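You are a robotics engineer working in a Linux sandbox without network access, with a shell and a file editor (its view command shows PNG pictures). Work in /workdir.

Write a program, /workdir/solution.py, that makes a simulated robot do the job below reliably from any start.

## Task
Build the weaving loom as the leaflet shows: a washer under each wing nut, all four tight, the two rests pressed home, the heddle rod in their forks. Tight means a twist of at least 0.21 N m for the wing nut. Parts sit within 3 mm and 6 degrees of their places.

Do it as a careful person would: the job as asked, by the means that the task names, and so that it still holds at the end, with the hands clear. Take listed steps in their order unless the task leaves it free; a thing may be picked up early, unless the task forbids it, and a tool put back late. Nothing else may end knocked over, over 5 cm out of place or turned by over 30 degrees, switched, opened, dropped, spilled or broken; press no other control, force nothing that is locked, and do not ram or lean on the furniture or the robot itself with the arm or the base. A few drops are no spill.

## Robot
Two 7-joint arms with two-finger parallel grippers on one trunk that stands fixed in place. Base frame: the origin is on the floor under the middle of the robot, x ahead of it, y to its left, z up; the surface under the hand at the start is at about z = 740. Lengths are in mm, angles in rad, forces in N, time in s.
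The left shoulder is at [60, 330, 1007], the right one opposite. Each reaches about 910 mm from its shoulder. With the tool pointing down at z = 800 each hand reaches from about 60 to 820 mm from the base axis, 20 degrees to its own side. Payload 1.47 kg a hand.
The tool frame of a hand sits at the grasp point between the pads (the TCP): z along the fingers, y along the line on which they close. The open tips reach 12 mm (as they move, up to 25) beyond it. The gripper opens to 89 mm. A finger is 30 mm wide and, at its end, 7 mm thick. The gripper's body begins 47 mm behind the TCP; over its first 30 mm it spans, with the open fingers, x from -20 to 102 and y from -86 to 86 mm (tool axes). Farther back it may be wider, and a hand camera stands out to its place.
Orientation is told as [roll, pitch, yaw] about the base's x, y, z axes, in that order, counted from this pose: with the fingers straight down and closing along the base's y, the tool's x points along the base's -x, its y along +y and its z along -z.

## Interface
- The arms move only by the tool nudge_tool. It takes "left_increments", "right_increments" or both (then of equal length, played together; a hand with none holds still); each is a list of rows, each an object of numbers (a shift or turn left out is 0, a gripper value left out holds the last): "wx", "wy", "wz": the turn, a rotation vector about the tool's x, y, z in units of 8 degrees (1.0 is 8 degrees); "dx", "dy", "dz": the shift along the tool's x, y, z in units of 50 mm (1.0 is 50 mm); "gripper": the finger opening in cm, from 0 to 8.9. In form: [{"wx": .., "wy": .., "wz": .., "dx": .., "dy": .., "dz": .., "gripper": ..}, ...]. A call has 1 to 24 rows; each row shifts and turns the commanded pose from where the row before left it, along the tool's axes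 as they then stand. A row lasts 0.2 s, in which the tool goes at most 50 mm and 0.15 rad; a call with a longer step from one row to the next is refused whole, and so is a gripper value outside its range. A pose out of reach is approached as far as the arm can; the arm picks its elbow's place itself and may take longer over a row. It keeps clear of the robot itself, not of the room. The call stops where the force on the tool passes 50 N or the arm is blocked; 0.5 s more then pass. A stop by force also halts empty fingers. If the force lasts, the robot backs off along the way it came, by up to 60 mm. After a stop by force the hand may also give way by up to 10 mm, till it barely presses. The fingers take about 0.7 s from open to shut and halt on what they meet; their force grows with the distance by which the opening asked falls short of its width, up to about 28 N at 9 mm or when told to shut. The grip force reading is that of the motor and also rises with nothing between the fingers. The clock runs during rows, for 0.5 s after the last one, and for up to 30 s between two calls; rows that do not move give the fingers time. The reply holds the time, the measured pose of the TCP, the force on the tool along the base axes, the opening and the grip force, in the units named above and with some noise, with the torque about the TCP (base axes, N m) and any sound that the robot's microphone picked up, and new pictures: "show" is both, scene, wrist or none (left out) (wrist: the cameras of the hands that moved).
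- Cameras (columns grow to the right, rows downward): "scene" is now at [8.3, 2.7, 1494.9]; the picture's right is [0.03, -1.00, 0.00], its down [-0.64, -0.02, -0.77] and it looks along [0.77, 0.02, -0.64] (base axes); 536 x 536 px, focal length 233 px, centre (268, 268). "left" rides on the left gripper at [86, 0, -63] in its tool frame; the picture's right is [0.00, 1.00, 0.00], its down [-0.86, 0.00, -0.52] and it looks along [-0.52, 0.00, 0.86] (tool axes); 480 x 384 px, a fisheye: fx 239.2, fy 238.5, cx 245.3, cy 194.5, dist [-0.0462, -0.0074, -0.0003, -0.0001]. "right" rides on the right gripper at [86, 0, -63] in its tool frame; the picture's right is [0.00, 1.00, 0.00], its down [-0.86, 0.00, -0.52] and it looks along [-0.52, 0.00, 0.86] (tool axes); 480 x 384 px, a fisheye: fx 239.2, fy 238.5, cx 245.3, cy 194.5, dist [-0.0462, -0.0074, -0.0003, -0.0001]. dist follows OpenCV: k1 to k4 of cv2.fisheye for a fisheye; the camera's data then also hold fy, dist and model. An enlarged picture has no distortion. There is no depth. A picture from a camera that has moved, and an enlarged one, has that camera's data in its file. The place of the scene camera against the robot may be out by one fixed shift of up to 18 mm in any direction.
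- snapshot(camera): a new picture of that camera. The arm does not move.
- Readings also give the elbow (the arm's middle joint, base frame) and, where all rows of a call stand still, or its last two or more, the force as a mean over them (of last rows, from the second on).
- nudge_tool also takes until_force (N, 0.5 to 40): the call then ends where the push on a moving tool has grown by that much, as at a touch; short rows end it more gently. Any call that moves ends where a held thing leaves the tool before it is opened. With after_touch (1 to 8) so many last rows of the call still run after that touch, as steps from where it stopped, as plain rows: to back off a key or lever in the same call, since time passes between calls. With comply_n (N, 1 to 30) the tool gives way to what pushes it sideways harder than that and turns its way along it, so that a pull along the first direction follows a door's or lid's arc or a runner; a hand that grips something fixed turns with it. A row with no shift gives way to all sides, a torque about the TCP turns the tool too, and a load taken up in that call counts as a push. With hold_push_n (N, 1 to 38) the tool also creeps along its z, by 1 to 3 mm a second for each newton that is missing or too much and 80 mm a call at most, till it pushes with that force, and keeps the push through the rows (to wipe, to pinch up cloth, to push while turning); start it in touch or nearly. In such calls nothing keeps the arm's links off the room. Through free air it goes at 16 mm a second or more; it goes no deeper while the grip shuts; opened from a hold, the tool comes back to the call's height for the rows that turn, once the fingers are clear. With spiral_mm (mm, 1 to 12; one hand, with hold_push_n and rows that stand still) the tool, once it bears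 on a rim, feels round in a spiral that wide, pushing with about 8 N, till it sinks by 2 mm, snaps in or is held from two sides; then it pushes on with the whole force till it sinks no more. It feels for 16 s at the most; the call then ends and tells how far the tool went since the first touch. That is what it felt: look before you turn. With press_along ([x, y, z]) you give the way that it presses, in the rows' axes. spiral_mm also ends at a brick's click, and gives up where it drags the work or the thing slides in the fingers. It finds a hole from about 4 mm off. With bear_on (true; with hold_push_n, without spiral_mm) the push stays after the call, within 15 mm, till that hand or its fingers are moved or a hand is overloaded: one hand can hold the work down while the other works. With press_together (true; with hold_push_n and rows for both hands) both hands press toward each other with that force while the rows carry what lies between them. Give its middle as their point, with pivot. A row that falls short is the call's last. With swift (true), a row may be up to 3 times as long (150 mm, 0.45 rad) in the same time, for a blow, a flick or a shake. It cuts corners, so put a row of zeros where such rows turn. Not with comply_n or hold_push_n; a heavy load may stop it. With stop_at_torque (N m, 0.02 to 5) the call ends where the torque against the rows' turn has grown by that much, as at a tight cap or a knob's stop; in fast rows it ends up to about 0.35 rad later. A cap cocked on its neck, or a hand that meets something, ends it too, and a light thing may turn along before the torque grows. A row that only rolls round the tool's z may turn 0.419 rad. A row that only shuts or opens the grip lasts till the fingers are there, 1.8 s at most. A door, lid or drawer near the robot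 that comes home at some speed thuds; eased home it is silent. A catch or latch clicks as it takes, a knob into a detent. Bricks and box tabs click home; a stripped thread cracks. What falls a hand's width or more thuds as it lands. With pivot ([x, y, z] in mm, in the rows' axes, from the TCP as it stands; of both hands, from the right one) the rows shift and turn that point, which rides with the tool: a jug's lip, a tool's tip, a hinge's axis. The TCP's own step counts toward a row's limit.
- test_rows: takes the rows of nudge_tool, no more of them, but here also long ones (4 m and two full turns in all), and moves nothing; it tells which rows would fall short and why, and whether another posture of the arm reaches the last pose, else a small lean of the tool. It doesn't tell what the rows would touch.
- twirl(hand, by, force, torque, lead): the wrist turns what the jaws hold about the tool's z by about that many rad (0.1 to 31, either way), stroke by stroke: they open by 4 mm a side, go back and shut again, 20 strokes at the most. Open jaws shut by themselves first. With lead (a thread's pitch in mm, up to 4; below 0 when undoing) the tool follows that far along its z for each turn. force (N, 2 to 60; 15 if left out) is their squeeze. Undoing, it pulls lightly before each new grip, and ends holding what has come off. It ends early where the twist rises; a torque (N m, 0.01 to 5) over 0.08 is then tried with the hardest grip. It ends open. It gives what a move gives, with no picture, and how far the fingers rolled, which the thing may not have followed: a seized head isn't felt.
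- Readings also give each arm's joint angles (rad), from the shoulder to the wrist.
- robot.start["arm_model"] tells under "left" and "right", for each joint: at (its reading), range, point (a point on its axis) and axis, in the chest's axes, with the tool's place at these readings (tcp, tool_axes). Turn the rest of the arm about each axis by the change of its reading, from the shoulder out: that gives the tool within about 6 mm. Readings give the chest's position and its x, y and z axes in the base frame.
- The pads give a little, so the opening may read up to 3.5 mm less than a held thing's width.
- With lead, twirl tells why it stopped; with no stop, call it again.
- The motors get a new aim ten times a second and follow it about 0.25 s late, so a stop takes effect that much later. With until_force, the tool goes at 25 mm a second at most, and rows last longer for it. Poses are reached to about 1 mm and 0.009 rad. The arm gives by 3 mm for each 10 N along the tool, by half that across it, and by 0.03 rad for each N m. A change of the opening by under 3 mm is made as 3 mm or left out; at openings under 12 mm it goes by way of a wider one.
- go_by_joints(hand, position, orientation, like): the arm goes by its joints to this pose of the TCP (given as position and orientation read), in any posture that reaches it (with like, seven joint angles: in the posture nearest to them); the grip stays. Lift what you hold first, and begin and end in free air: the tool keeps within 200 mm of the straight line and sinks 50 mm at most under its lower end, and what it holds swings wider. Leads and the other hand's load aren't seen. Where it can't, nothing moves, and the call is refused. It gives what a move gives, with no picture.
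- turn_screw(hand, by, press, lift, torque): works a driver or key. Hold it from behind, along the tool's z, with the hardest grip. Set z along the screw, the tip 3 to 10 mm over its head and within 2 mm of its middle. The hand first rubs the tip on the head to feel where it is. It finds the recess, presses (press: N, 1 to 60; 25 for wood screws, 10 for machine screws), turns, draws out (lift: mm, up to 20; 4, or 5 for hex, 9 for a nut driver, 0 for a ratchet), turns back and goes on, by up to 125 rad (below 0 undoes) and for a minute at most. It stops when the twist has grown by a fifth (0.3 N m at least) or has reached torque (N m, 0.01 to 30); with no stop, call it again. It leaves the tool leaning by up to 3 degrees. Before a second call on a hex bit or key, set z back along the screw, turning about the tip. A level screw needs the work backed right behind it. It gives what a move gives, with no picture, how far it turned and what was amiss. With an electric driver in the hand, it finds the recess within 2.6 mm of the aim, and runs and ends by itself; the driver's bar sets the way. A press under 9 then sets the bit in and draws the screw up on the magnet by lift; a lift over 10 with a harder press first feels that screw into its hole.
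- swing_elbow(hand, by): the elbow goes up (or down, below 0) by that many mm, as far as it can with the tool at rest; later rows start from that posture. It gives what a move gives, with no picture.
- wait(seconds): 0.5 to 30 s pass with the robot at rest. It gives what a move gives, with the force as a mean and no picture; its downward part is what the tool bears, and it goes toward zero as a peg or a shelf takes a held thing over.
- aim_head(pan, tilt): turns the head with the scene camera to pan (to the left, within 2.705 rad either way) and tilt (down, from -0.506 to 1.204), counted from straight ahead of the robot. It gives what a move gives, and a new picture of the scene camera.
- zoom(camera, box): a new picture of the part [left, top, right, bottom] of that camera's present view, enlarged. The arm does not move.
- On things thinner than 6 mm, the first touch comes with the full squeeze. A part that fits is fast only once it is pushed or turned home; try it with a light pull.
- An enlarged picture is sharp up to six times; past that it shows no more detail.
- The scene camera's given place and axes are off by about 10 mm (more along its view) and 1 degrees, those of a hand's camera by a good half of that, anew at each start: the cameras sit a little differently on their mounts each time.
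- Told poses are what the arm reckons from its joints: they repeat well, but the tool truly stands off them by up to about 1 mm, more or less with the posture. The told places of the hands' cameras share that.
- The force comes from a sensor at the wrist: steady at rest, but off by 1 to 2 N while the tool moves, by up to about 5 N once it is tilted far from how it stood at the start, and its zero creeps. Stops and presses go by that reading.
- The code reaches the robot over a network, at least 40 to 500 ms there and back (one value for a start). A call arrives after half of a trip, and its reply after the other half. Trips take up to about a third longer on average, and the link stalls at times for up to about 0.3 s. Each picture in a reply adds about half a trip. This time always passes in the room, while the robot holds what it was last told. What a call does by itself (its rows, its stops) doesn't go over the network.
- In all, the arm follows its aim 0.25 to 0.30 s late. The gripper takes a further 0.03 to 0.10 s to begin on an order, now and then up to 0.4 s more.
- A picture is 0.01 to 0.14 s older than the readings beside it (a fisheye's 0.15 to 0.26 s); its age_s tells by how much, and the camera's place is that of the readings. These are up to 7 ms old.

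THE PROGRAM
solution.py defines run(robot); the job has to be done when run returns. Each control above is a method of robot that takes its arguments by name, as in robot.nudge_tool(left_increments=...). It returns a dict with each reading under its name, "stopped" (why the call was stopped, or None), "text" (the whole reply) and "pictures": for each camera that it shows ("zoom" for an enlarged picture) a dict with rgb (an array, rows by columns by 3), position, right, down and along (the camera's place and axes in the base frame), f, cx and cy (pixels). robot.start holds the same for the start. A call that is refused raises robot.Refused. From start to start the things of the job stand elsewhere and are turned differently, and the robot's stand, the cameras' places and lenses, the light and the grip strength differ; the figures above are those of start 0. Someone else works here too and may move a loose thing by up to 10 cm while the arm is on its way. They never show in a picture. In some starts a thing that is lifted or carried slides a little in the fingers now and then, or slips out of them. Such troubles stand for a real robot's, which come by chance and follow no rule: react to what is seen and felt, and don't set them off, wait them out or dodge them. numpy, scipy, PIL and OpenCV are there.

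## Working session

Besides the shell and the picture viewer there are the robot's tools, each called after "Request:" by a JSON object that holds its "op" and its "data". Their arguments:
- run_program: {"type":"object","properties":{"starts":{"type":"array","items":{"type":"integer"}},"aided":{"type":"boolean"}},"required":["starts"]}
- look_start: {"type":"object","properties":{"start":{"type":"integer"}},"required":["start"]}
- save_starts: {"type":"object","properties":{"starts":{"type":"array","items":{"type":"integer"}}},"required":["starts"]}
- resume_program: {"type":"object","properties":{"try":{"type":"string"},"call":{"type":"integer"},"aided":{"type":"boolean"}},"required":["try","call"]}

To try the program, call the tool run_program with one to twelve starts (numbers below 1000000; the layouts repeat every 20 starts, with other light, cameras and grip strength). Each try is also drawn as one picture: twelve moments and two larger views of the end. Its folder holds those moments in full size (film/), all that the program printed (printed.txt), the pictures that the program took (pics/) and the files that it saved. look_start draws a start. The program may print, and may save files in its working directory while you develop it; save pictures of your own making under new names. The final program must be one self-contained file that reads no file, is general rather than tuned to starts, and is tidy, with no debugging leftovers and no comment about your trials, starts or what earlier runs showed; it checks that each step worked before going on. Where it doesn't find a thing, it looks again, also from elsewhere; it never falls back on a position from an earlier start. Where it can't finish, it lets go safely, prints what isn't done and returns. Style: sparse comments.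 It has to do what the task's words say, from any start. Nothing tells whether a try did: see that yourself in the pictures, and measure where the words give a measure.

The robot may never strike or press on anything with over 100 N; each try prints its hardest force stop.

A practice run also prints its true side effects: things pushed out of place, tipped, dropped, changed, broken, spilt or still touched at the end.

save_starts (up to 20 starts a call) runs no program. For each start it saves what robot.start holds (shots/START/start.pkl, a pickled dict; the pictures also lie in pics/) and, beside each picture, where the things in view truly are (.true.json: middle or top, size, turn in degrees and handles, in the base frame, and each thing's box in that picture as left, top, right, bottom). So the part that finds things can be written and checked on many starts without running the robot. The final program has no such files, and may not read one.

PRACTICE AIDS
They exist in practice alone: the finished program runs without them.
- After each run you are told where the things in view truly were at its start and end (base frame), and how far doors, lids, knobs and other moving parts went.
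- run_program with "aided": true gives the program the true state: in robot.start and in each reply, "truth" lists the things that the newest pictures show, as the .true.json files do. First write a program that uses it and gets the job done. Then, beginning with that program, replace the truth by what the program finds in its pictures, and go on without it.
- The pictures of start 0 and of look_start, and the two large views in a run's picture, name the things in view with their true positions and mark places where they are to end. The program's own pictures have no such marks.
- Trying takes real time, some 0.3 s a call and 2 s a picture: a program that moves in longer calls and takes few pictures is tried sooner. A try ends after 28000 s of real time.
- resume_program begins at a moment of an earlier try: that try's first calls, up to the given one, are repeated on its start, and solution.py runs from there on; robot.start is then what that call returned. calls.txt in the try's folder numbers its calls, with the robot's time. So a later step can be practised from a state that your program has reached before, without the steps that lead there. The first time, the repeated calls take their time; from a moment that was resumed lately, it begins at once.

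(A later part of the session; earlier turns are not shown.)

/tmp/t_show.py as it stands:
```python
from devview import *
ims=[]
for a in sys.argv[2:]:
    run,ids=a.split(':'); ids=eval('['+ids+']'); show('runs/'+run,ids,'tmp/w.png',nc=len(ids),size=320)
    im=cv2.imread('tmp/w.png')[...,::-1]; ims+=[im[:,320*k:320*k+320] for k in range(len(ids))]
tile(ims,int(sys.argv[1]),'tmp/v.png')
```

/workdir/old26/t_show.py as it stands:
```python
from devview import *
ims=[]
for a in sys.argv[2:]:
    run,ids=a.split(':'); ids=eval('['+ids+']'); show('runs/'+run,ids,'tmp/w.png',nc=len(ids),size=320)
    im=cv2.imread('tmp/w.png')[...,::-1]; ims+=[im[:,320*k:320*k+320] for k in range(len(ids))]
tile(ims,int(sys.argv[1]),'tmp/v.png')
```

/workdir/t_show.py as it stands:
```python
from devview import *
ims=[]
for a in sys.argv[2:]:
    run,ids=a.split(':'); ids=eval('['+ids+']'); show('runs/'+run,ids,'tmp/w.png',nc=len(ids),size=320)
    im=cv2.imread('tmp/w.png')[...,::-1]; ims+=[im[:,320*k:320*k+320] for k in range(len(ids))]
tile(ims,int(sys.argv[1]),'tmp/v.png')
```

```bash
cd /workdir && grep -h 'heard' runs/029_start*/dev.log runs/028_start2*/dev.log | grep -o 'heard.*q' | sort | uniq -c; grep -H 'thud' runs/029_start*/dev.log runs/028_start2*/dev.log | cut -c1-120; awk '$1>930 && $1<1180' runs/029_start261/dev.log | grep -E 'washer|lower|grip|!' | sed -E 's/ +/ /g' | cut -c1-200 | head -30; ls runs/029_start278/film; sed -n '381,420p' runs/029_start278/calls.txt | awk '{printf "%s:%s ", $1,$2}'
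```

```text
     25 heard: snap q
      1 heard: thud q
runs/029_start278/dev.log: 569.4 #394   ! nudge_tool None | heard: thud q 
 943.4 #536 lower 0.28 miss [0.24 0.41] F [-0.3 -0.4 0.1] w 45.6
 944.8 #537 grip 23 32.1
 980.0 #560 gauge v155 washer 3 met 0.00 None
 980.0 #560 gauge v155 washer 1 met 1.00 [-0.5 -0.4 0.2]
 980.0 #560 gauge v155 washer 2 met 1.00 [-0.6 -0.1 0.3]
 980.0 #560 audit ['<washer [490.5 89.7 785.4] yaw 0.0 tilt 0.0>'] built 8 [[-0.9, 4.1], [-1.2, 4.1]]
 980.0 #560 PRINT a washer is not in its place [88.8, 45.9]
1029.5 #597 gauge v177 washer 1 met 1.00 [-0.4 -0.5 0.2]
1029.5 #597 gauge v177 washer 2 met 1.00 [-0.6 -0.1 0.2]
1058.1 #610 lower 1.10 miss [0.2 0.47] F [-0.3 -0.2 -0.1] w 45.9
1059.4 #611 grip 23 32.1
1097.1 #634 gauge v185 washer 1 met 1.00 [-0.3 -0.5 0.2]
1097.1 #634 gauge v185 washer 2 met 1.00 [-0. 0.3 0.1]
1097.1 #634 STEP put_washer 3 r4764
1097.1 #634 edge_out <washer [652.1 336.4 762. ] yaw 0.2 tilt 0.0>
1111.0 #637 inspect v189 l <washer [652.1 336.4 762. ] yaw 0.2 tilt 0.0> d [0. 0. 0. 0. 0. 0.] met 0.02
1111.0 #637 PRINT a washer is not where it was [88.8, 45.6]
1161.8 #675 gauge v208 washer 1 met 1.00 [-0.3 -0.2 0.1]
1161.8 #675 gauge v208 washer 2 met 1.00 [-0.1 0.3 0.2]
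1161.8 #675 STEP put_washer 3 r4937
1161.8 #675 edge_out <washer [513. 70.7 762. ] yaw 0.2 tilt 0.0>
1179.0 #678 inspect v212 l <washer [507. 72.7 762. ] yaw 0.2 tilt 0.0> d [-5.9 2. -0. -0. 0. 0. ] met 0.05
1179.0 #679 PRINT a washer lies flat and cannot be brought to an edge [88.8, 88.8]
00_0s.png
01_50s.png
02_97s.png
03_151s.png
04_234s.png
05_326s.png
06_502s.png
07_659s.png
08_832s.png
09_1029s.png
10_1209s.png
11_1437s.png
381:532.0 382:535.0 383:538.5 384:540.4 385:543.9 386:547.4 387:549.3 388:552.3 389:555.6 390:557.6 391:560.1 392:564.1 393:565.9 394:569.4 395:573.3 396:575.2 397:578.2 398:582.2 399:584.0 400:586.6 401:590.1 402:592.1 403:598.0 404:601.5 405:603.4 406:609.7 407:613.0 408:614.9 409:620.4 410:624.4 411:626.3 412:632.4 413:635.9 414:637.7 415:643.3 416:646.8 417:648.6 418:650.0 419:651.4 420:652.7 
```

```bash
cd /workdir && python3 t_show.py 4 029_start261:150,151,152,153,154,155,156,157,158 029_start278:113,115,116 2>&1 | tail -2
```

```text
(no output)
```

View /workdir/tmp/v.png

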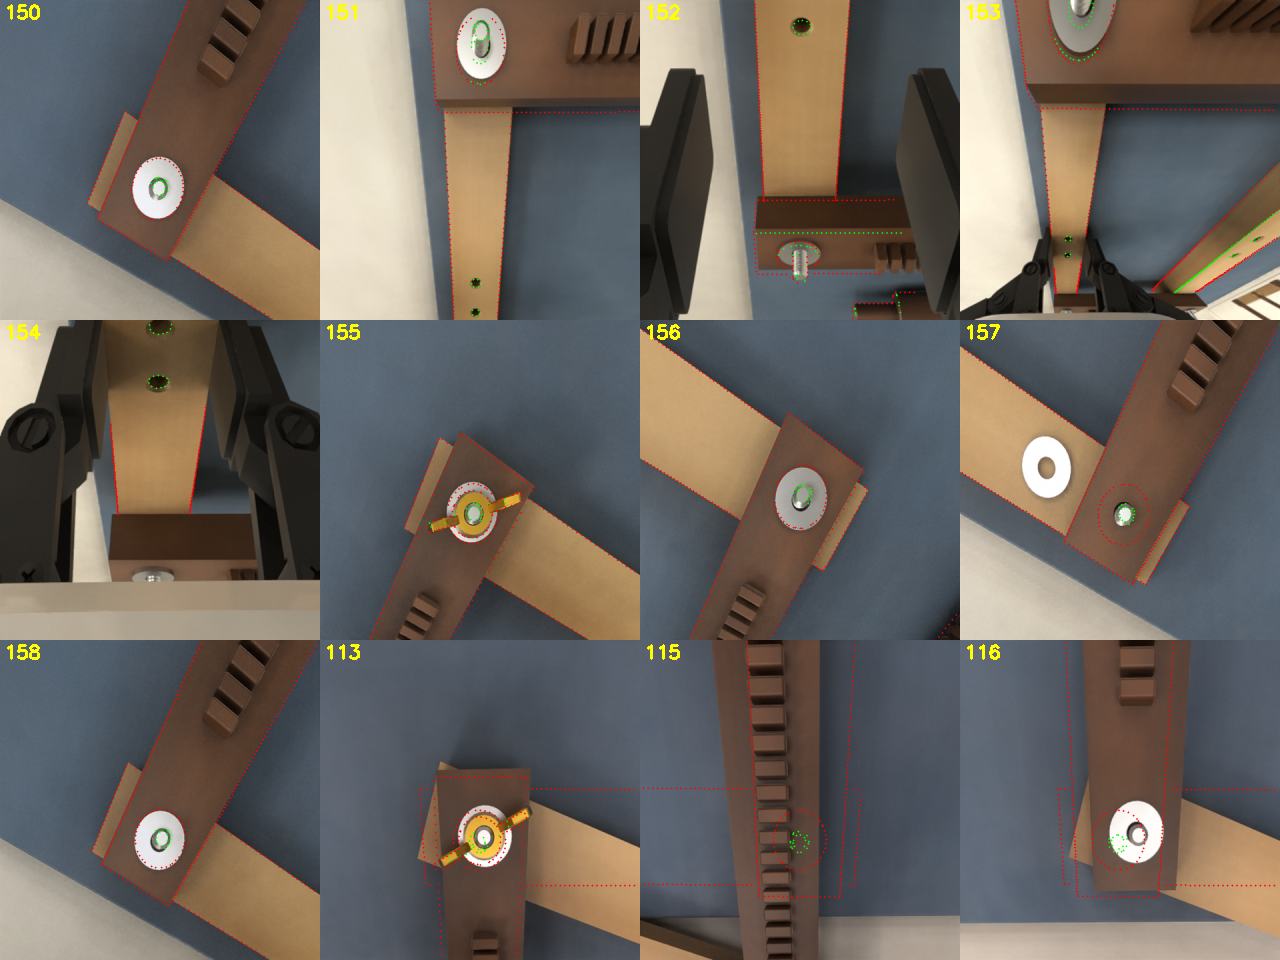

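```bash
cd /workdir && python3 t_show.py 4 029_start278:114,135,136,137,138,139,140,118,119,120,121,122 2>&1 | tail -2; awk '$1>1030 && $1<1170' runs/029_start277/dev.log | grep -vE 'first_carry|study| v[0-9]+ met|lower|grip ' | sed -E 's/ +/ /g' | cut -c1-200 | tail -22;  awk '$1>235 && $1<272' runs/029_start277/dev.log | sed -E 's/ +/ /g' | cut -c1-160 | tail -12
```

```text
1095.1 #773 stock board [638.99 69.26 749. 0. 0. -0.1 ] [ 3.75 -6.56 0.66 0.3 0.1 -0.82] [ 0.59 -3.33 2.76 0.65 -0.7 0.03]
1095.1 #773 <rail [674.6 98.1 749.2] yaw -91.7 tilt 0.0> True
1095.1 #773 <rail [489.6 104.7 749.2] yaw 88.5 tilt 0.0> True
1095.1 #773 <beam [585.4 219.4 769.2] yaw 178.0 tilt 0.0> True
1095.1 #773 <beam [578.4 -16.6 768.8] yaw -1.8 tilt 0.0> True
1095.1 #773 <wing nut [678.1 216.1 786.8] yaw 56.1 tilt 0.0> True
1095.1 #773 <heddle rod [ 628. -118.8 760.6] yaw -0.1 tilt 0.4> False
1095.1 #773 <wing nut [254.3 8.8 742.9] yaw 38.1 tilt 24.1> False
1095.1 #773 <wing nut [ 546.1 -257.4 756.2] yaw -29.8 tilt 90.9> False
1095.1 #773 <wing nut [ 689.8 -225.9 756.1] yaw 157.8 tilt 98.4> False
1095.1 #773 <rest [ 637.4 -398.4 749.7] yaw -26.5 tilt 76.9> False
1095.1 #773 <rest [ 558.4 -348.5 757.4] yaw 143.4 tilt 90.5> False
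1095.1 #773 STEP start_nut 1 r5322
1144.9 #797 inspect v237 r <wing nut [248.1 4. 740. ] yaw 22.6 tilt 0.0> d [ 1.1 0.3 0. -0. 0. -313. ] met 0.72
1144.9 #797 clasp <[248. 4. 749.] right c1.3 w2+14 p0/r0->p-0 [671. -20. 797.]>
1157.0 #806 regard v238 r w 2.9 [ 0.6 -0.1 34.6] yaw 0.4 tilt 179.6 d [ 0.2 0.1 -0.8 0.3 0.6 -0.6] met 0.70
1166.6 #813 refit v239 [-0.6 0.4 0. ] -0.4 met 0.52
1166.6 #814 regard v241 r w 2.9 [ 0.6 -0.1 34.5] yaw 0.6 tilt 179.4 d [ 0. -0. 0.1 -0.4 0.2 -0.4] met 0.82
1166.6 #814 gauge v240 washer 1 met 0.09 None
1166.6 #814 PRINT a washer is not in its place [88.7, 2.9]
1166.6 #814 put_back right
1166.6 #814 PRINT the right hand cannot reach [248. 4. 819.] [88.7, 2.9]
 242.2 #194 lower 0.48 miss [-0.21 -0.55] F [-0.3 -0.3 0.3] w 44.1
 243.3 #195 grip 21 31.3
 245.3 #198 regard v80 l w 31.3 [ 0.8 -0.3 32.3] yaw 0.2 tilt 179.1 d [ 0.6 0.3 -2. -1.6 -0.3 -0. ] met 0.87
 249.7 #203 regard v82 l w 31.3 [ 1. -0.2 32.4] yaw 0.2 tilt 178.3 d [ 0.2 -0.1 -0.1 -1.4 0.2 0. ] met 0.83
 249.7 #205 refit v84 [-0.1 -0.2 0. ] -0.1 met 0.91
 259.4 #212 ! nudge_tool stopped in row 3 (left hand): the force on the tool changed by as much as was asked; the commanded pose now lies on the row's line, as 
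 259.4 #212 lower 4.50 miss [-0.39 -0.1 ] F [0.1 0. 0. ] w 30.7
 264.4 #214 lower 0.60 miss [0.41 0.8 ] F [ 0.2 -0.1 1.1] w 30.4
 266.7 #215 lower -1.50 miss [-0.49 -0.8 ] F [-0.3 0. 0. ] w 30.4
 270.1 #219 gauge v86 beam 1 met 0.12 None
 270.1 #219 PRINT a beam is not in its place [43.5, 88.4]
 271.4 #220 survey
```

View /workdir/tmp/v.png

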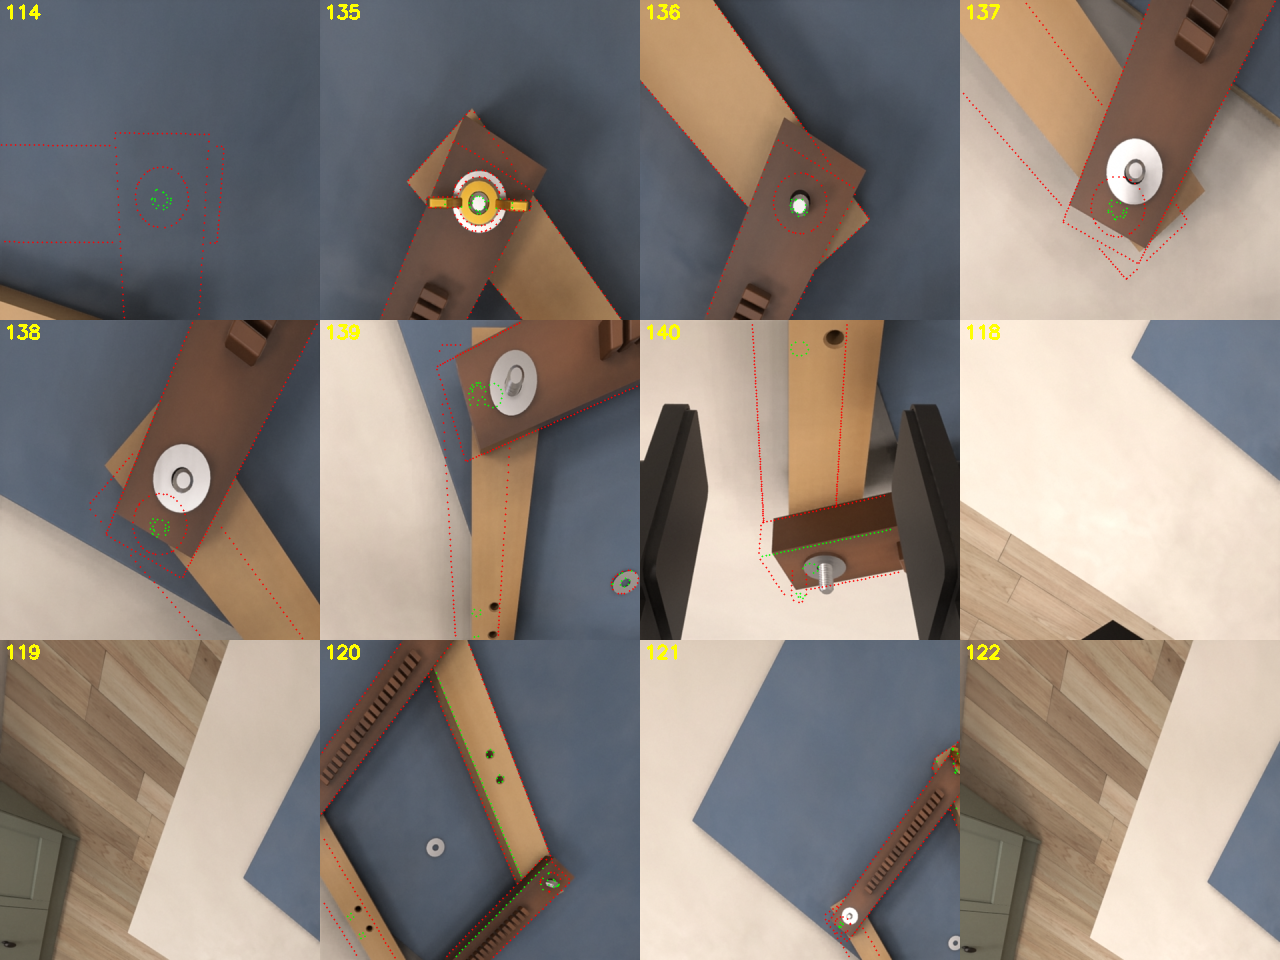

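```bash
cd /workdir; sed -E 's/ +/ /g' runs/029_start935/dev.log | grep -vE '^ ?[0-9.]+ #[0-9]+ <|stock' | cut -c1-170 | sed -n 1,32p; cat parts.py | sed -n 1,120p | grep -n -i -A12 'def finger_parts\|def tip_depth\|def hand_boxes'
```

```text
 0.0 #0 STEP begin r0
 59.1 #48 first_carry .. .. .. -> (<[520. -75. 757.] left c0.7 w18+14 p0/r0->p0 [591. 270. 755.]> True) 0.3s
 88.5 #53 inspect v28 l <washer [519.9 -74.3 756.5] yaw -0.2 tilt 0.0> d [ 0.3 0.8 0.5 -0. 0. -0. ] met 0.87
 88.5 #53 clasp <[520. -74. 757.] left c0.2 w18+14 p0/r0->p0 [591. 270. 755.]>
 94.9 #56 lower -0.49 miss [-0.16 0.51] F [ 0. -0.1 0.2] w 31.6
 96.4 #57 grip 9.1 18.0
 98.7 #59 regard v29 l w 18.0 [-0.7 -0.1 21.5] yaw -0.4 tilt 179.9 d [-0.7 0. 0.1 0.1 0.1 1. ] met 0.99
 109.0 #63 lower -0.45 miss [-0.07 -0.73] F [-0.1 0. 0.3] w 18.0
 112.6 #65 FLAT [591. 270. 749.]
 112.6 #65 survey
 131.7 #90 first_carry .. .. .. -> (None True) 0.5s
 131.7 #90 edge_out <washer [592. 268.6 749. ] yaw -0.2 tilt 0.0>
 158.2 #95 inspect v48 l <washer [591.4 269.4 748.7] yaw -0.2 tilt 0.0> d [-0.5 0.8 -0.3 0. -0. 0. ] met 0.99
 158.2 #96 push <washer [591.5 269.4 749. ] yaw 179.8 tilt 0.0> left [607.5 269.3 773.7] [-1.0, 0.0, 0.0] 115.75
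 171.5 #101 ! nudge_tool stopped in row 11 (left hand): the force on the tool changed by as much as was asked; the commanded pose now lies on the row's line, as far along
 171.5 #101 lower -0.67 miss [ 0.48 -0.02] F [ 0.3 -0.5 0.4] w 0.0
 182.9 #105 first_carry .. .. .. -> (None True) 0.4s
 182.9 #105 edge_out <washer [476.4 269.8 749. ] yaw 179.8 tilt 0.0>
 189.2 #109 inspect v50 l <washer [476.4 269.8 749. ] yaw 179.8 tilt 0.0> d [0. 0. 0. 0. 0. 0.] met 0.00
 189.2 #109 PRINT a washer is not where it was [88.8, 88.8]
 193.2 #110 survey
 211.0 #134 first_carry .. .. .. -> (<[699. -75. 757.] right c0.7 w18+14 p0/r0->p0 [540. 120. 755.]> True) 0.2s
 232.9 #137 inspect v69 r <washer [699.7 -75.3 756. ] yaw -0.2 tilt 0.0> d [ 0.5 0.2 0.1 -0. 0. -0. ] met 0.84
 232.9 #137 clasp <[700. -75. 757.] right c0.2 w18+14 p0/r0->p0 [540. 120. 755.]>
 239.2 #140 lower -0.34 miss [ 0.09 -0.24] F [-0.1 0.1 0.3] w 31.6
 240.5 #141 grip 9.1 18.0
 242.8 #143 regard v70 r w 18.0 [-0.9 0. 21.7] yaw -0.4 tilt 179.8 d [-0.9 -0. 0. 0.1 0.3 0.5] met 0.83
 251.3 #147 lower -0.86 miss [0.29 0.56] F [-0.2 0.1 0.2] w 18.0
 255.0 #149 FLAT [540. 120. 749.]
 255.0 #149 first_carry .. .. .. -> (None True) 0.4s
 255.0 #149 edge_out <washer [540.5 119.7 749. ] yaw 0.0 tilt 0.0>
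 259.8 #153 inspect v71 r <washer [541.2 122. 747.9] yaw 0.0 tilt 0.0> d [ 0.7 2.3 -1.1 0. 0. 0. ] met 0.97
7:def tip_depth(opening):
8-    """How far the finger tips reach beyond the TCP."""
9-    return np.sqrt(55 ** 2 - (opening / 2 - 8.94) ** 2) - 29.6
10-
11-
12:def finger_parts(opening):
13-    def plate(half, end, radius, y0, y1):
14-        arc = np.linspace(0, np.pi / 2, 5)
15-        edge = [(s * (half - radius + radius * np.cos(t)), radius * (np.sin(t) - 1) - end) for s in (-1, 1) for t in arc]
16-        return np.array([[x, y, z] for x, z in edge + [(-half, -38.4), (half, -38.4)] for y in (y0, y1)])
17-
18-    one = [plate(15.92, 0, 3.84, 2.05, 6.94), plate(14.47, 1.37, 2.26, 0, 2.05), plate(7.83, 7.93, 5.84, 6.94, 13.96)]
19-    return [(p + [0, opening / 2, tip_depth(opening)]) * [1, s, 1] for p in one for s in (1, -1)]
20-
21-
22-def finger_shape(opening):
23-    return Shape(finger_parts(opening), tint=dark, only=lambda P, outline: outline & (P[:, 2] > tip_depth(opening) - 32))
24-
--
26:def hand_boxes(opening):
27-    """Boxes (x, y and z ranges, tool axes) that hold the hand."""
28-    half, tip = opening / 2, tip_depth(opening)
29-    boxes = [((-21, 38), (-48, 48), (-75, -47)), ((-38, 38), (-48, 48), (-150, -75)),
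30-             ((-20, 20), (-46 - 0.45 * opening, 46 + 0.45 * opening), (-80, -42)),
31-             ((70, 104), (-17, 17), (-88, -47)), ((20, 86), (-8, 8), (-110, -62))]
32-    for s in (1, -1):
33-        for x, y, z in ((16, (half, half + 7), (tip - 39, tip)), (8, (half + 7, half + 14), (tip - 39, tip - 8)),
34-                        (16, (half, half + 24), (-50, tip - 38))):
35-            boxes.append(((-x, x), tuple(sorted(s * np.array(y))), z))
36-    return np.array(boxes, float)
37-
38-
```

```bash
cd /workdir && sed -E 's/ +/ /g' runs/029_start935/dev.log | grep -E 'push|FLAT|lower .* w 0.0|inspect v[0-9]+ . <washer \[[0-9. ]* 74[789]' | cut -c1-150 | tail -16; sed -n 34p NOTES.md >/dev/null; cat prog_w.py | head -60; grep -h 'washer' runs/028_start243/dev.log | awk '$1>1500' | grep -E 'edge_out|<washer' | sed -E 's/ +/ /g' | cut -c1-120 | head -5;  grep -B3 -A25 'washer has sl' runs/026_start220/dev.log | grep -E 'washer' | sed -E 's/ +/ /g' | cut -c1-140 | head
```

```text
 259.8 #154 push <washer [541.3 121.9 749. ] yaw 134.8 tilt 0.0> left [552.6 110.6 773.7] [-0.7, 0.71, -0.0] 25
 280.9 #163 lower -0.67 miss [ 0.48 -0.03] F [ 0.2 -1.4 2.5] w 0.0
 294.4 #170 inspect v73 l <washer [527.1 138.2 748.7] yaw 134.8 tilt 0.0> d [-2.8 -1.4 -0.3 0. -0. 0. ] met 0.95
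 294.4 #171 push <washer [527.2 138.2 749. ] yaw 134.8 tilt 0.0> left [538.5 126.8 773.7] [-0.7, 0.71, -0.0] 25
 308.7 #176 lower -0.67 miss [-0.01 -0.29] F [0.3 0.1 0.9] w 0.0
 321.7 #183 inspect v75 l <washer [515.3 150.1 749. ] yaw 134.8 tilt 0.0> d [0. 0. 0. 0. 0. 0.] met 0.08
 390.7 #226 FLAT [591. 270. 749.]
 395.6 #230 inspect v96 l <washer [591.3 269.9 748.3] yaw 0.0 tilt 0.0> d [ 0.4 0.4 -0.7 -0. -0. 0. ] met 0.98
 395.6 #231 push <washer [591.5 269.9 749. ] yaw 179.8 tilt 0.0> left [607.5 269.8 773.7] [-1.0, 0.0, 0.0] 25
 411.3 #237 lower -0.77 miss [-0.19 0.29] F [0. 0.2 1.2] w 0.0
 423.7 #244 inspect v98 l <washer [567.5 270. 749. ] yaw 179.8 tilt 0.0> d [0. 0. 0. 0. 0. 0.] met 0.09
 500.4 #290 FLAT [541. 220. 749.]
 505.0 #294 inspect v119 l <washer [541.3 220.8 748.5] yaw -0.0 tilt 0.0> d [ 0.5 1.1 -0.5 0. -0. 0. ] met 1.00
 505.0 #295 push <washer [541.4 220.7 749. ] yaw 179.8 tilt 0.0> left [557.4 220.7 773.7] [-1.0, 0.0, 0.0] 65.75
 517.8 #300 lower -0.77 miss [-0.15 -0.28] F [-0.3 0.3 1. ] w 0.0
 531.9 #307 inspect v121 l <washer [476.9 221. 749. ] yaw 179.8 tilt 0.0> d [0. 0. 0. 0. 0. 0.] met 0.03

def main(robot):
    j = D.job = Loom(robot)
    k = max(START, 0) % 12 if START >= 0 else D.n
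    j.begin()
    p = j.planner.free_places(1)[0]
    if k % 2:
        spots = [apply(j.bench.board, [x, y, 0]) for x in (-130, -100) for y in (-100, -50, 0, 50, 100, 150)]
        p = max(spots, key=lambda p: min(t.gap(p)[0] for t in j.bench.things))
    carry = j.fetch(washer, any_way(p + 5.6 * UP)); hand, thing = carry.hand, carry.thing
    tool = carry.goal @ inv(hand.grasp)
    j.go(hand, hand.above(tool, 35)); j.lower(hand, tool, 1.0); j.let_go(hand, 32, 42)
    thing.T = frame(p=p)
    variants = list(product((2, 8, 20, 35), (17.4, 14, 9), (0, 0.6)))
    out = []
    def find():
        for attempt in range(3):
            try: return j.inspect(hand, thing)
            except Lost:
                v = hand.look(thing.middle, 60); j.bench.things.remove(thing)
                f = j.bench.search([v], washer, 1, thing.middle[:2] - 50, (100, 100)); j.bench.things = [t for t in j.bench.things if t not in f] + [thing]
                if f: thing.T = f[0].T
        raise Lost('gone')
    def low(pitch, w):
        R = pointing(0, pitch); V = finger_parts(w)[0] @ R.T; c = V[V[:, 2] < V[:, 2].min() + 0.3].mean(0)
        return frame(R, thing.T[:3, 3] * [1, 1, 0] + p[2] * UP - [c[0], 0, V[:, 2].min()])
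    for n in range(6):
        P, target, pitch = variants[(k * 6 + n * 1 + (k // 4) * 7) % 24]
        j.go(hand, hand.above(low(pitch, 24), 42), opening=30); find(); tool = low(pitch, 24)
        j.line_up(hand, tool, 10, openings={0: 24}); h = j.lower(hand, tool, 2.5, 2)
        hand.follow([hand.aim] * 5, hold_push_n=P)
        hand.follow([hand.aim] * 5, openings={0: target}, hold_push_n=P); hand.aim = hand.pose
        w0, z, g = hand.opening, hand.pose[2, 3] - tool[2, 3], hand.reading('grip_force')
        j.rise(hand, 30); hand.look(apply(hand.pose, [0, 0, 22]), 30)
        thing2 = Thing(washer, thing.T + (hand.pose - tool) * np.array([0, 0, 0, 1]))
        met = j.bench.fit([hand.look(thing2.points, 9)], thing2, [2, 2, 1, 5, 5, 5], 2, [thing])[1]
        still = j.bench.fit([hand.look(thing.points, 9)], thing, [2, 2, 0.3, 0, 0, 0], 2)[1]
        out.append(f'P{P} t{target} p{pitch}: w {w0}->{hand.opening} g{g} z{z:.1f} held {met:.1f} still {still:.1f}'); say('RESULT', out[-1], f'v{D.views-3}')
        j.lower(hand, tool, -1.0); j.let_go(hand, 30, 42)
    j.go(hand, hand.above(low(0, 8), 42), opening=30); find(); tool = lifted(low(0, 8), 1.6); a = thing.T[:3, 3].copy()
    j.line_up(hand, tool, 10, openings={0: 6}); j.lower(hand, tool, 2.5, 2); hand.follow([hand.aim] * 3, hold_push_n=3 + k % 4 * 2)
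    hand.move(shifted(hand.aim, -30 * X), step=3, hold_push_n=3 + k % 4 * 2); hand.aim = hand.pose; j.rise(hand, 42); hand.grip(30)
    thing.T = shifted(thing.T, -30 * X); find(); say('RESULT slide', 3 + k % 4 * 2, thing.T[:3, 3] - a)
2090.4 #1301 audit ['<washer [471.5 129.8 785.1] yaw 0.0 tilt 0.0>'] built 10 [[1.5, -3.1], [1.3, -3.1]]
2138.1 #1328 edge_out <washer [338.7 146. 740. ] yaw 0.5 tilt 0.0>
2149.2 #1331 inspect v377 l <washer [337.8 145.4 739.9] yaw 0.5 tilt 0.0> d [-1. -0.6 -0.1 0. 0. 0. ] met 1.00
2184.8 #1369 edge_out <washer [338.3 146.5 740. ] yaw 0.5 tilt 0.0>
2203.1 #1372 inspect v401 l <washer [337.9 145.7 739.7] yaw 0.5 tilt 0.0> d [-0.3 -0.9 -0.3 0. 0. -0. ] met 0.99
 316.1 #246 PRINT a washer has slipped out of the hand [9.9, 88.8]
 350.0 #283 gauge v100 washer 0 met 1.00 [ 0.1 -0.3 0.2]
 350.0 #283 gauge v100 washer 2 met 1.00 [ 0.2 -0.3 0.1]
 350.0 #283 STEP put_washer 1
 386.9 #288 inspect v104 r <washer [ 750.9 -126.4 756. ] yaw -0.1 tilt 0.0> d [0. 0. 0. 0. 0. 0.] met 0.13
 386.9 #288 PRINT a washer is not where it was [88.3, 31.5]
```

```bash
cd /workdir && for f in runs/029_start2*/dev.log runs/028_start2*/dev.log runs/02[67]_start*/dev.log; do grep -m2 -B1 -E 'PRINT a [a-z ]* is not where it was' $f | grep -E 'inspect|met' | sed -E "s/ +/ /g; s/ d \[.*\] met/ met/; s|^|$(echo $f | cut -c6-17)|" | cut -c1-150; done | head -30; grep -A12 -m1 'a rail is not where' runs/029_start277/dev.log | grep '<rail' | cut -c1-100;  grep -m2 '<rail' runs/029_start277/dev.log | cut -c1-100; grep -B2 -A22 -m1 'nut is not where' runs/029_start274/dev.log | grep '<wing' | cut -c1-120
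```

```text
029_start2611111.0 #637 inspect v189 l <washer [652.1 336.4 762. ] yaw 0.2 tilt 0.0> met 0.02
029_start2611304.8 #755 inspect v258 l <washer [592.9 115.6 749. ] yaw 0.2 tilt 0.0> met 0.00
029_start277 108.9 #83 inspect v36 l <rail [452.8 97. 736. ] yaw 159.1 tilt 2.5> met 0.54
029_start2771051.6 #733 inspect v208 r <wing nut [328.7 12.2 740. ] yaw -160.7 tilt 0.0> met 0.00
029_start278 728.7 #473 inspect v139 l <rail [494.7 240.6 749.8] yaw 70.9 tilt 0.0> met 0.05
029_start278 789.6 #515 inspect v163 l <rail [493.8 240.9 749.8] yaw 70.6 tilt 0.0> met 0.04
028_start243 338.7 #265 inspect v86 r <washer [749.8 -72.8 756. ] yaw 0.5 tilt 0.0> met 0.51
028_start243 412.6 #313 inspect v109 r <washer [752.4 -71.9 756. ] yaw 0.5 tilt 0.0> met 0.08
028_start244 97.8 #54 inspect v28 l <rail [544.1 171.3 749.4] yaw 90.0 tilt 1.4> met 0.27
028_start248 85.0 #54 inspect v28 l <rail [647.8 183.4 749.3] yaw 170.8 tilt 0.1> met 0.01
028_start251 83.5 #54 inspect v28 l <rail [522.6 66.6 749.2] yaw 64.9 tilt 0.5> met 0.01
028_start2561571.7 #907 inspect v208 l <rest [395.6 29.7 748.4] yaw -135.0 tilt 90.6> met 0.01
026_start220 386.9 #288 inspect v104 r <washer [ 750.9 -126.4 756. ] yaw -0.1 tilt 0.0> met 0.13
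026_start220 642.5 #431 inspect v149 r <washer [ 629.3 -322.8 760.5] yaw -0.1 tilt 0.0> met 0.03
026_start2311191.9 #795 inspect v297 r <washer [ 642.3 -293.9 762. ] yaw -0.1 tilt 0.0> met 0.17
026_start237 128.8 #93 inspect v50 l <rail [668.3 157.3 751. ] yaw 110.2 tilt 0.9> met 0.02
 125.5 #109      <rail [676.2  96.7 749.1] yaw -90.0 tilt 0.1> True
 125.5 #109      <rail [451.6  88.3 741.2] yaw 157.2 tilt 1.2> False
  51.1 #48     <rail [667.6 152.9 749.4] yaw 110.0 tilt 0.3> False
  51.1 #48     <rail [452.8  97.  736. ] yaw 159.1 tilt 2.5> False
 485.7 #359 study <wing nut [326.3 -86.1 740. ] yaw 33.3 tilt 0.0>
 528.4 #403      <wing nut [ 682.4 -327.4  760.9] yaw 61.2 tilt 118.9> False
 528.4 #403      <wing nut [ 574.7 -331.7  756.4] yaw 18.0 tilt 100.7> False
 528.4 #403      <wing nut [320.2  10.1 740. ] yaw 50.9 tilt 0.0> False
 528.4 #403 study <wing nut [ 682.4 -327.4  760.9] yaw 61.2 tilt 118.9>
```

```bash
cd /workdir
sed -n 39,120p parts.py; grep -n -A42 '^def fit' geom.py; grep -n -A8 '^def refine' geom.py; cat t_show.py
```

```text
BOARD = Shape([box((-180, 180), (-440, 440), (-9, 0))], tint=lambda c: -warm(c))
RIM = np.array([p for z in (0, -5) for s in (1, -1) for p in
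                [(x, 440 * s, z) for x in range(-180, 181, 4)] + [(180 * s, y, z) for y in range(-440, 441, 4)]], float)
STRIP_Y = -245.0
HOLDER_HOLES = np.array([(x + s, -385.0, 14) for x in (-105, 5) for s in (-12, 12)])
FIXTURES = Shape([box((x - 26, x + 26), (-399, -371), (0, 14)) for x in (-105, 5)]
                 + [box((-145, 85), (STRIP_Y - 4.75, STRIP_Y + 4.75), (0, 8))],
                 [(ring(3.6, z, x, y), UP) for x, y, z in HOLDER_HOLES], warm)

STUD_X, HOLE_X, PEG_X = 118.0, 92.0, 12.0
RAIL_H, BEAM_H, REST_H, STUD_TOP, WASHER_H = 20.0, 16.0, 38.0, 48.0, 1.6
ALONG_X = frame(turn([0, np.pi / 2, 0]))
WING = np.array([(5.2, 0.9), (12.1, 5.2), (15.9, 12.2), (14.5, 17.4), (9.9, 16.9), (5.0, 7.5)])
PRONG = np.array([(5.5, 22), (20, 22), (20, 38), (10, 38), (5.5, 33)])
NUT_TIP = 12.2

STUD = Shape([lathe([(3, RAIL_H - STUD_TOP), (3, -1), (2, 0)], n=20)], only=lambda P, outline: outline)
RAIL = Shape([box((-140, 140), (-16, 16), (0, RAIL_H))] + [STUD.V + [x, 0, STUD_TOP] for x in (-STUD_X, STUD_X)],
             [(ring(3.1, RAIL_H - 0.9, x), UP) for x in (-PEG_X, PEG_X)], warm)
BEAM = Shape([box((-110, 110), (-15, 15), (0, BEAM_H)), box((-55, 55), (-5.5, 5.5), (BEAM_H, 24))],
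             [(ring(3.5, BEAM_H, x), UP) for x in (-HOLE_X, HOLE_X)], warm,
             lambda P, outline: (P[:, 2] < BEAM_H + 0.1) & ((np.abs(P[:, 0]) > 60) | (np.abs(P[:, 1]) > 10)))
WASHER = Shape([lathe([(9.03, 0), (9.03, WASHER_H)], n=24)], [(ring(3.33, WASHER_H, n=24), UP)])
NUT = Shape([lathe([(7.2, 0), (6.05, 8)], n=28), prism(WING, 1.25), prism(WING * [-1, 1], 1.25)],
            [(ring(4.2, 0, n=24), -UP)], tint=warm)
REST = Shape([box((-20, 20), (-8, 8), (0, 23)), prism(PRONG, 8), prism(PRONG * [-1, 1], 8)]
             + [lathe([(2.2, -12), (2.9, -11), (2.9, 0)], x, n=16) for x in (-PEG_X, PEG_X)], tint=warm,
             only=lambda P, outline: outline | (np.abs(P[:, 2] - 22.5) > 0.6) | (np.abs(P[:, 0]) < 5.5))
ROD = Shape([apply(ALONG_X, lathe([(r - 0.8, -h), (r, 0.8 - h), (r, h - 0.8), (r - 0.8, h)], n=24))
             for r, h in ((11, 82), (5, 107))], tint=warm)


def ramp(x, low, high):
    return np.clip((x - low) / (high - low), 0, 1)


def brass(h):
    return ramp(h[..., 1] - h[..., 0], 0.2, 0.42)


def light_wood(h):
    return ramp(h.sum(-1), 0.45, 0.65) * ramp(h[..., 1] - h[..., 0], 0, 0.06) * (1 - brass(h))


def dark_wood(h):
    return ramp(h[..., 0], 0.21, 0.32) * ramp(h[..., 0] - h[..., 1], -0.07, -0.01)


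class Kind:
    def __init__(self, name, shape, colour, count, spacing):
        self.name, self.shape, self.colour, self.count = name, shape, colour, count
        self.points = shape.surface(spacing)
        self.size = np.ptp(shape.V, axis=0)
        self.middle = shape.V.min(0) + self.size / 2
        self.radius = np.linalg.norm(shape.V - self.middle, axis=1).max()


rail = Kind('rail', RAIL, light_wood, 2, 4.5)
beam = Kind('beam', BEAM, dark_wood, 2, 4.5)
rod = Kind('heddle rod', ROD, dark_wood, 1, 4.0)
washer = Kind('washer', WASHER, None, 4, 2.5)
nut = Kind('wing nut', NUT, brass, 4, 2.0)
rest = Kind('rest', REST, light_wood, 2, 3.0)
holders = Kind('holders', FIXTURES, light_wood, 1, 3.0)


class Thing:
    def __init__(self, kind, T, built=False):
        self.kind, self.T, self.built = kind, T, built
        self.studied = self.snug = self.fast = False
        self.slot = self.offset = None

    @property
    def middle(self):
        return apply(self.T, self.kind.middle)

    @property
    def points(self):
        return apply(self.T, self.kind.points)

    def gap(self, P):
        return self.kind.shape.gap(apply(inv(self.T), np.reshape(P, (-1, 3))))
292:def fit(place, spread, reach, step=4.0, rounds=6, tinted=1.0):
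293-    """Fits x, which starts at 0 with that spread, so that the shapes of place(x) meet the pictures' edges.
294-
295-    place(x) lists (view, shape, pose); tinted is the share of the rounds that heed the shapes' colours.
296-    Returns x and the share of the edges that were met.
297-    """
298-    spread = np.maximum(np.asarray(spread, float), 1e-4)
299-    x = np.zeros(len(spread))
300-    met = 0.0
301-    for done in np.minimum(np.arange(rounds) / max(rounds - 2, 1), 1):
302-        found, total = [], 0.0
303-        for k, (view, shape, T) in enumerate(place(x)):
304-            P, uv, normal, outline = edge_points(view, shape, T, step)[2:]
305-            if len(P) < 4:
306-                continue
307-            wide = np.clip(reach * view.scale(apply(T, P.mean(0))), 2, 70) ** (1 - done) * 2 ** done
308-            offset, weight = find_edges(view, uv, normal, outline, wide, shape.tint if done < 1.01 * tinted else None)
309-            share = np.where(outline, 1.0, 0.5)
310-            found.append((k, P, uv + offset[:, None] * normal, normal, weight * share, np.full(len(P), wide / 4)))
311-            total += share.sum()
312-        if not found:
313-            return x, 0.0
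314-        weight, width = (np.concatenate([f[i] for f in found]) for i in (4, 5))
315-
316-        def misses(x):
317-            items = place(x)
318-            return np.concatenate([((items[k][0].project(apply(items[k][2], P)) - at) * normal).sum(1)
319-                                   for k, P, at, normal, _, _ in found])
320-
321-        r, x0 = misses(x), x.copy()
322-        J = np.stack([(misses(x + 1e-2 * e) - r) / 1e-2 for e in np.eye(len(x))], 1)
323-        for _ in range(6):
324-            now = r + J @ (x - x0)
325-            w = weight / (1 + (now / width) ** 2) / (3 * width) ** 2
326-            x = x - np.linalg.solve(J.T @ (w[:, None] * J) + np.diag(spread ** -2), J.T @ (w * now) + x / spread ** 2)
327-        met = (np.minimum(3 * weight, 1) * np.where(weight > 0, 1, 0) * (np.abs(r + J @ (x - x0)) < 1.3)).sum() / len(weight)
328-    return x, met
329-
330-
331-def refine(views, shape, T, spread, reach, **how):
332-    x, met = fit(lambda x: [(v, shape, nudged(T, x)) for v in views], spread, reach, **how)
333-    return nudged(T, x), met
331:def refine(views, shape, T, spread, reach, **how):
332-    x, met = fit(lambda x: [(v, shape, nudged(T, x)) for v in views], spread, reach, **how)
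333-    return nudged(T, x), met
from devview import *
ims=[]
for a in sys.argv[2:]:
    run,ids=a.split(':'); ids=eval('['+ids+']'); show('runs/'+run,ids,'tmp/w.png',nc=len(ids),size=320)
    im=cv2.imread('tmp/w.png')[...,::-1]; ims+=[im[:,320*k:320*k+320] for k in range(len(ids))]
tile(ims,int(sys.argv[1]),'tmp/v.png')
```

```bash
cd /workdir && cat devview.py | head -30; python3 t_show.py 4 029_start278:2,3,4,16,17,18 029_start268:5,6,7,17,18,19
```

```text
from devfit import *
from plan import *
import sys
KINDS={k.name:k for k in (rail,beam,rod,washer,nut,rest,holders)}
def getview(d):
    d=dict(d); d['rgb']=cv2.imdecode(d['jpg'],1); return unkeep(d)
def views_of(run):
    L=load(run); return {d['id']:d for d in L if d['tag']=='view'},[d for d in L if d['tag']=='world']
def bench_of(world):
    b=Bench.__new__(Bench); b.things=[Thing(KINDS[k],T,bu) for k,T,bu in world]; b.holders=b.things[0]; return b
def show(run,ids,name='tmp/v.png',nc=3,size=420,overlay=True):
    V,W=views_of(run); ims=[]
    for i in ids:
        v=getview(V[i]); after=[w for w in W if w['id']>i]; world=after[0]['world'] if after else V[i]['world']
        b=bench_of(world)
        im=v.rgb.copy()
        if overlay:
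            for t in b.things:
                if v.inside(v.project(t.points)).any() and apply(inv(v.T),t.points)[:,2].min()>5:
                    for q,o in zip(*edge_points(v.behind([u for u in b.things if u is not t and u.gap(t.middle)[0]<200]),t.kind.shape,t.T,7)[3:6:2]):
                        cv2.circle(im,tuple(int(a) for a in q.round()),1,(255,0,0) if o else (0,255,0),-1)
        im=cv2.resize(im,(size,size*im.shape[0]//im.shape[1]),interpolation=cv2.INTER_AREA); cv2.putText(im,str(i),(4,18),0,0.6,(255,255,0),2); ims.append(im)
    tile(ims,nc,name)
if __name__=='__main__':
    show('runs/'+sys.argv[1],eval(sys.argv[2]),nc=int(sys.argv[3]) if len(sys.argv)>3 else 3,size=int(sys.argv[4]) if len(sys.argv)>4 else 420,overlay=len(sys.argv)<6)
```

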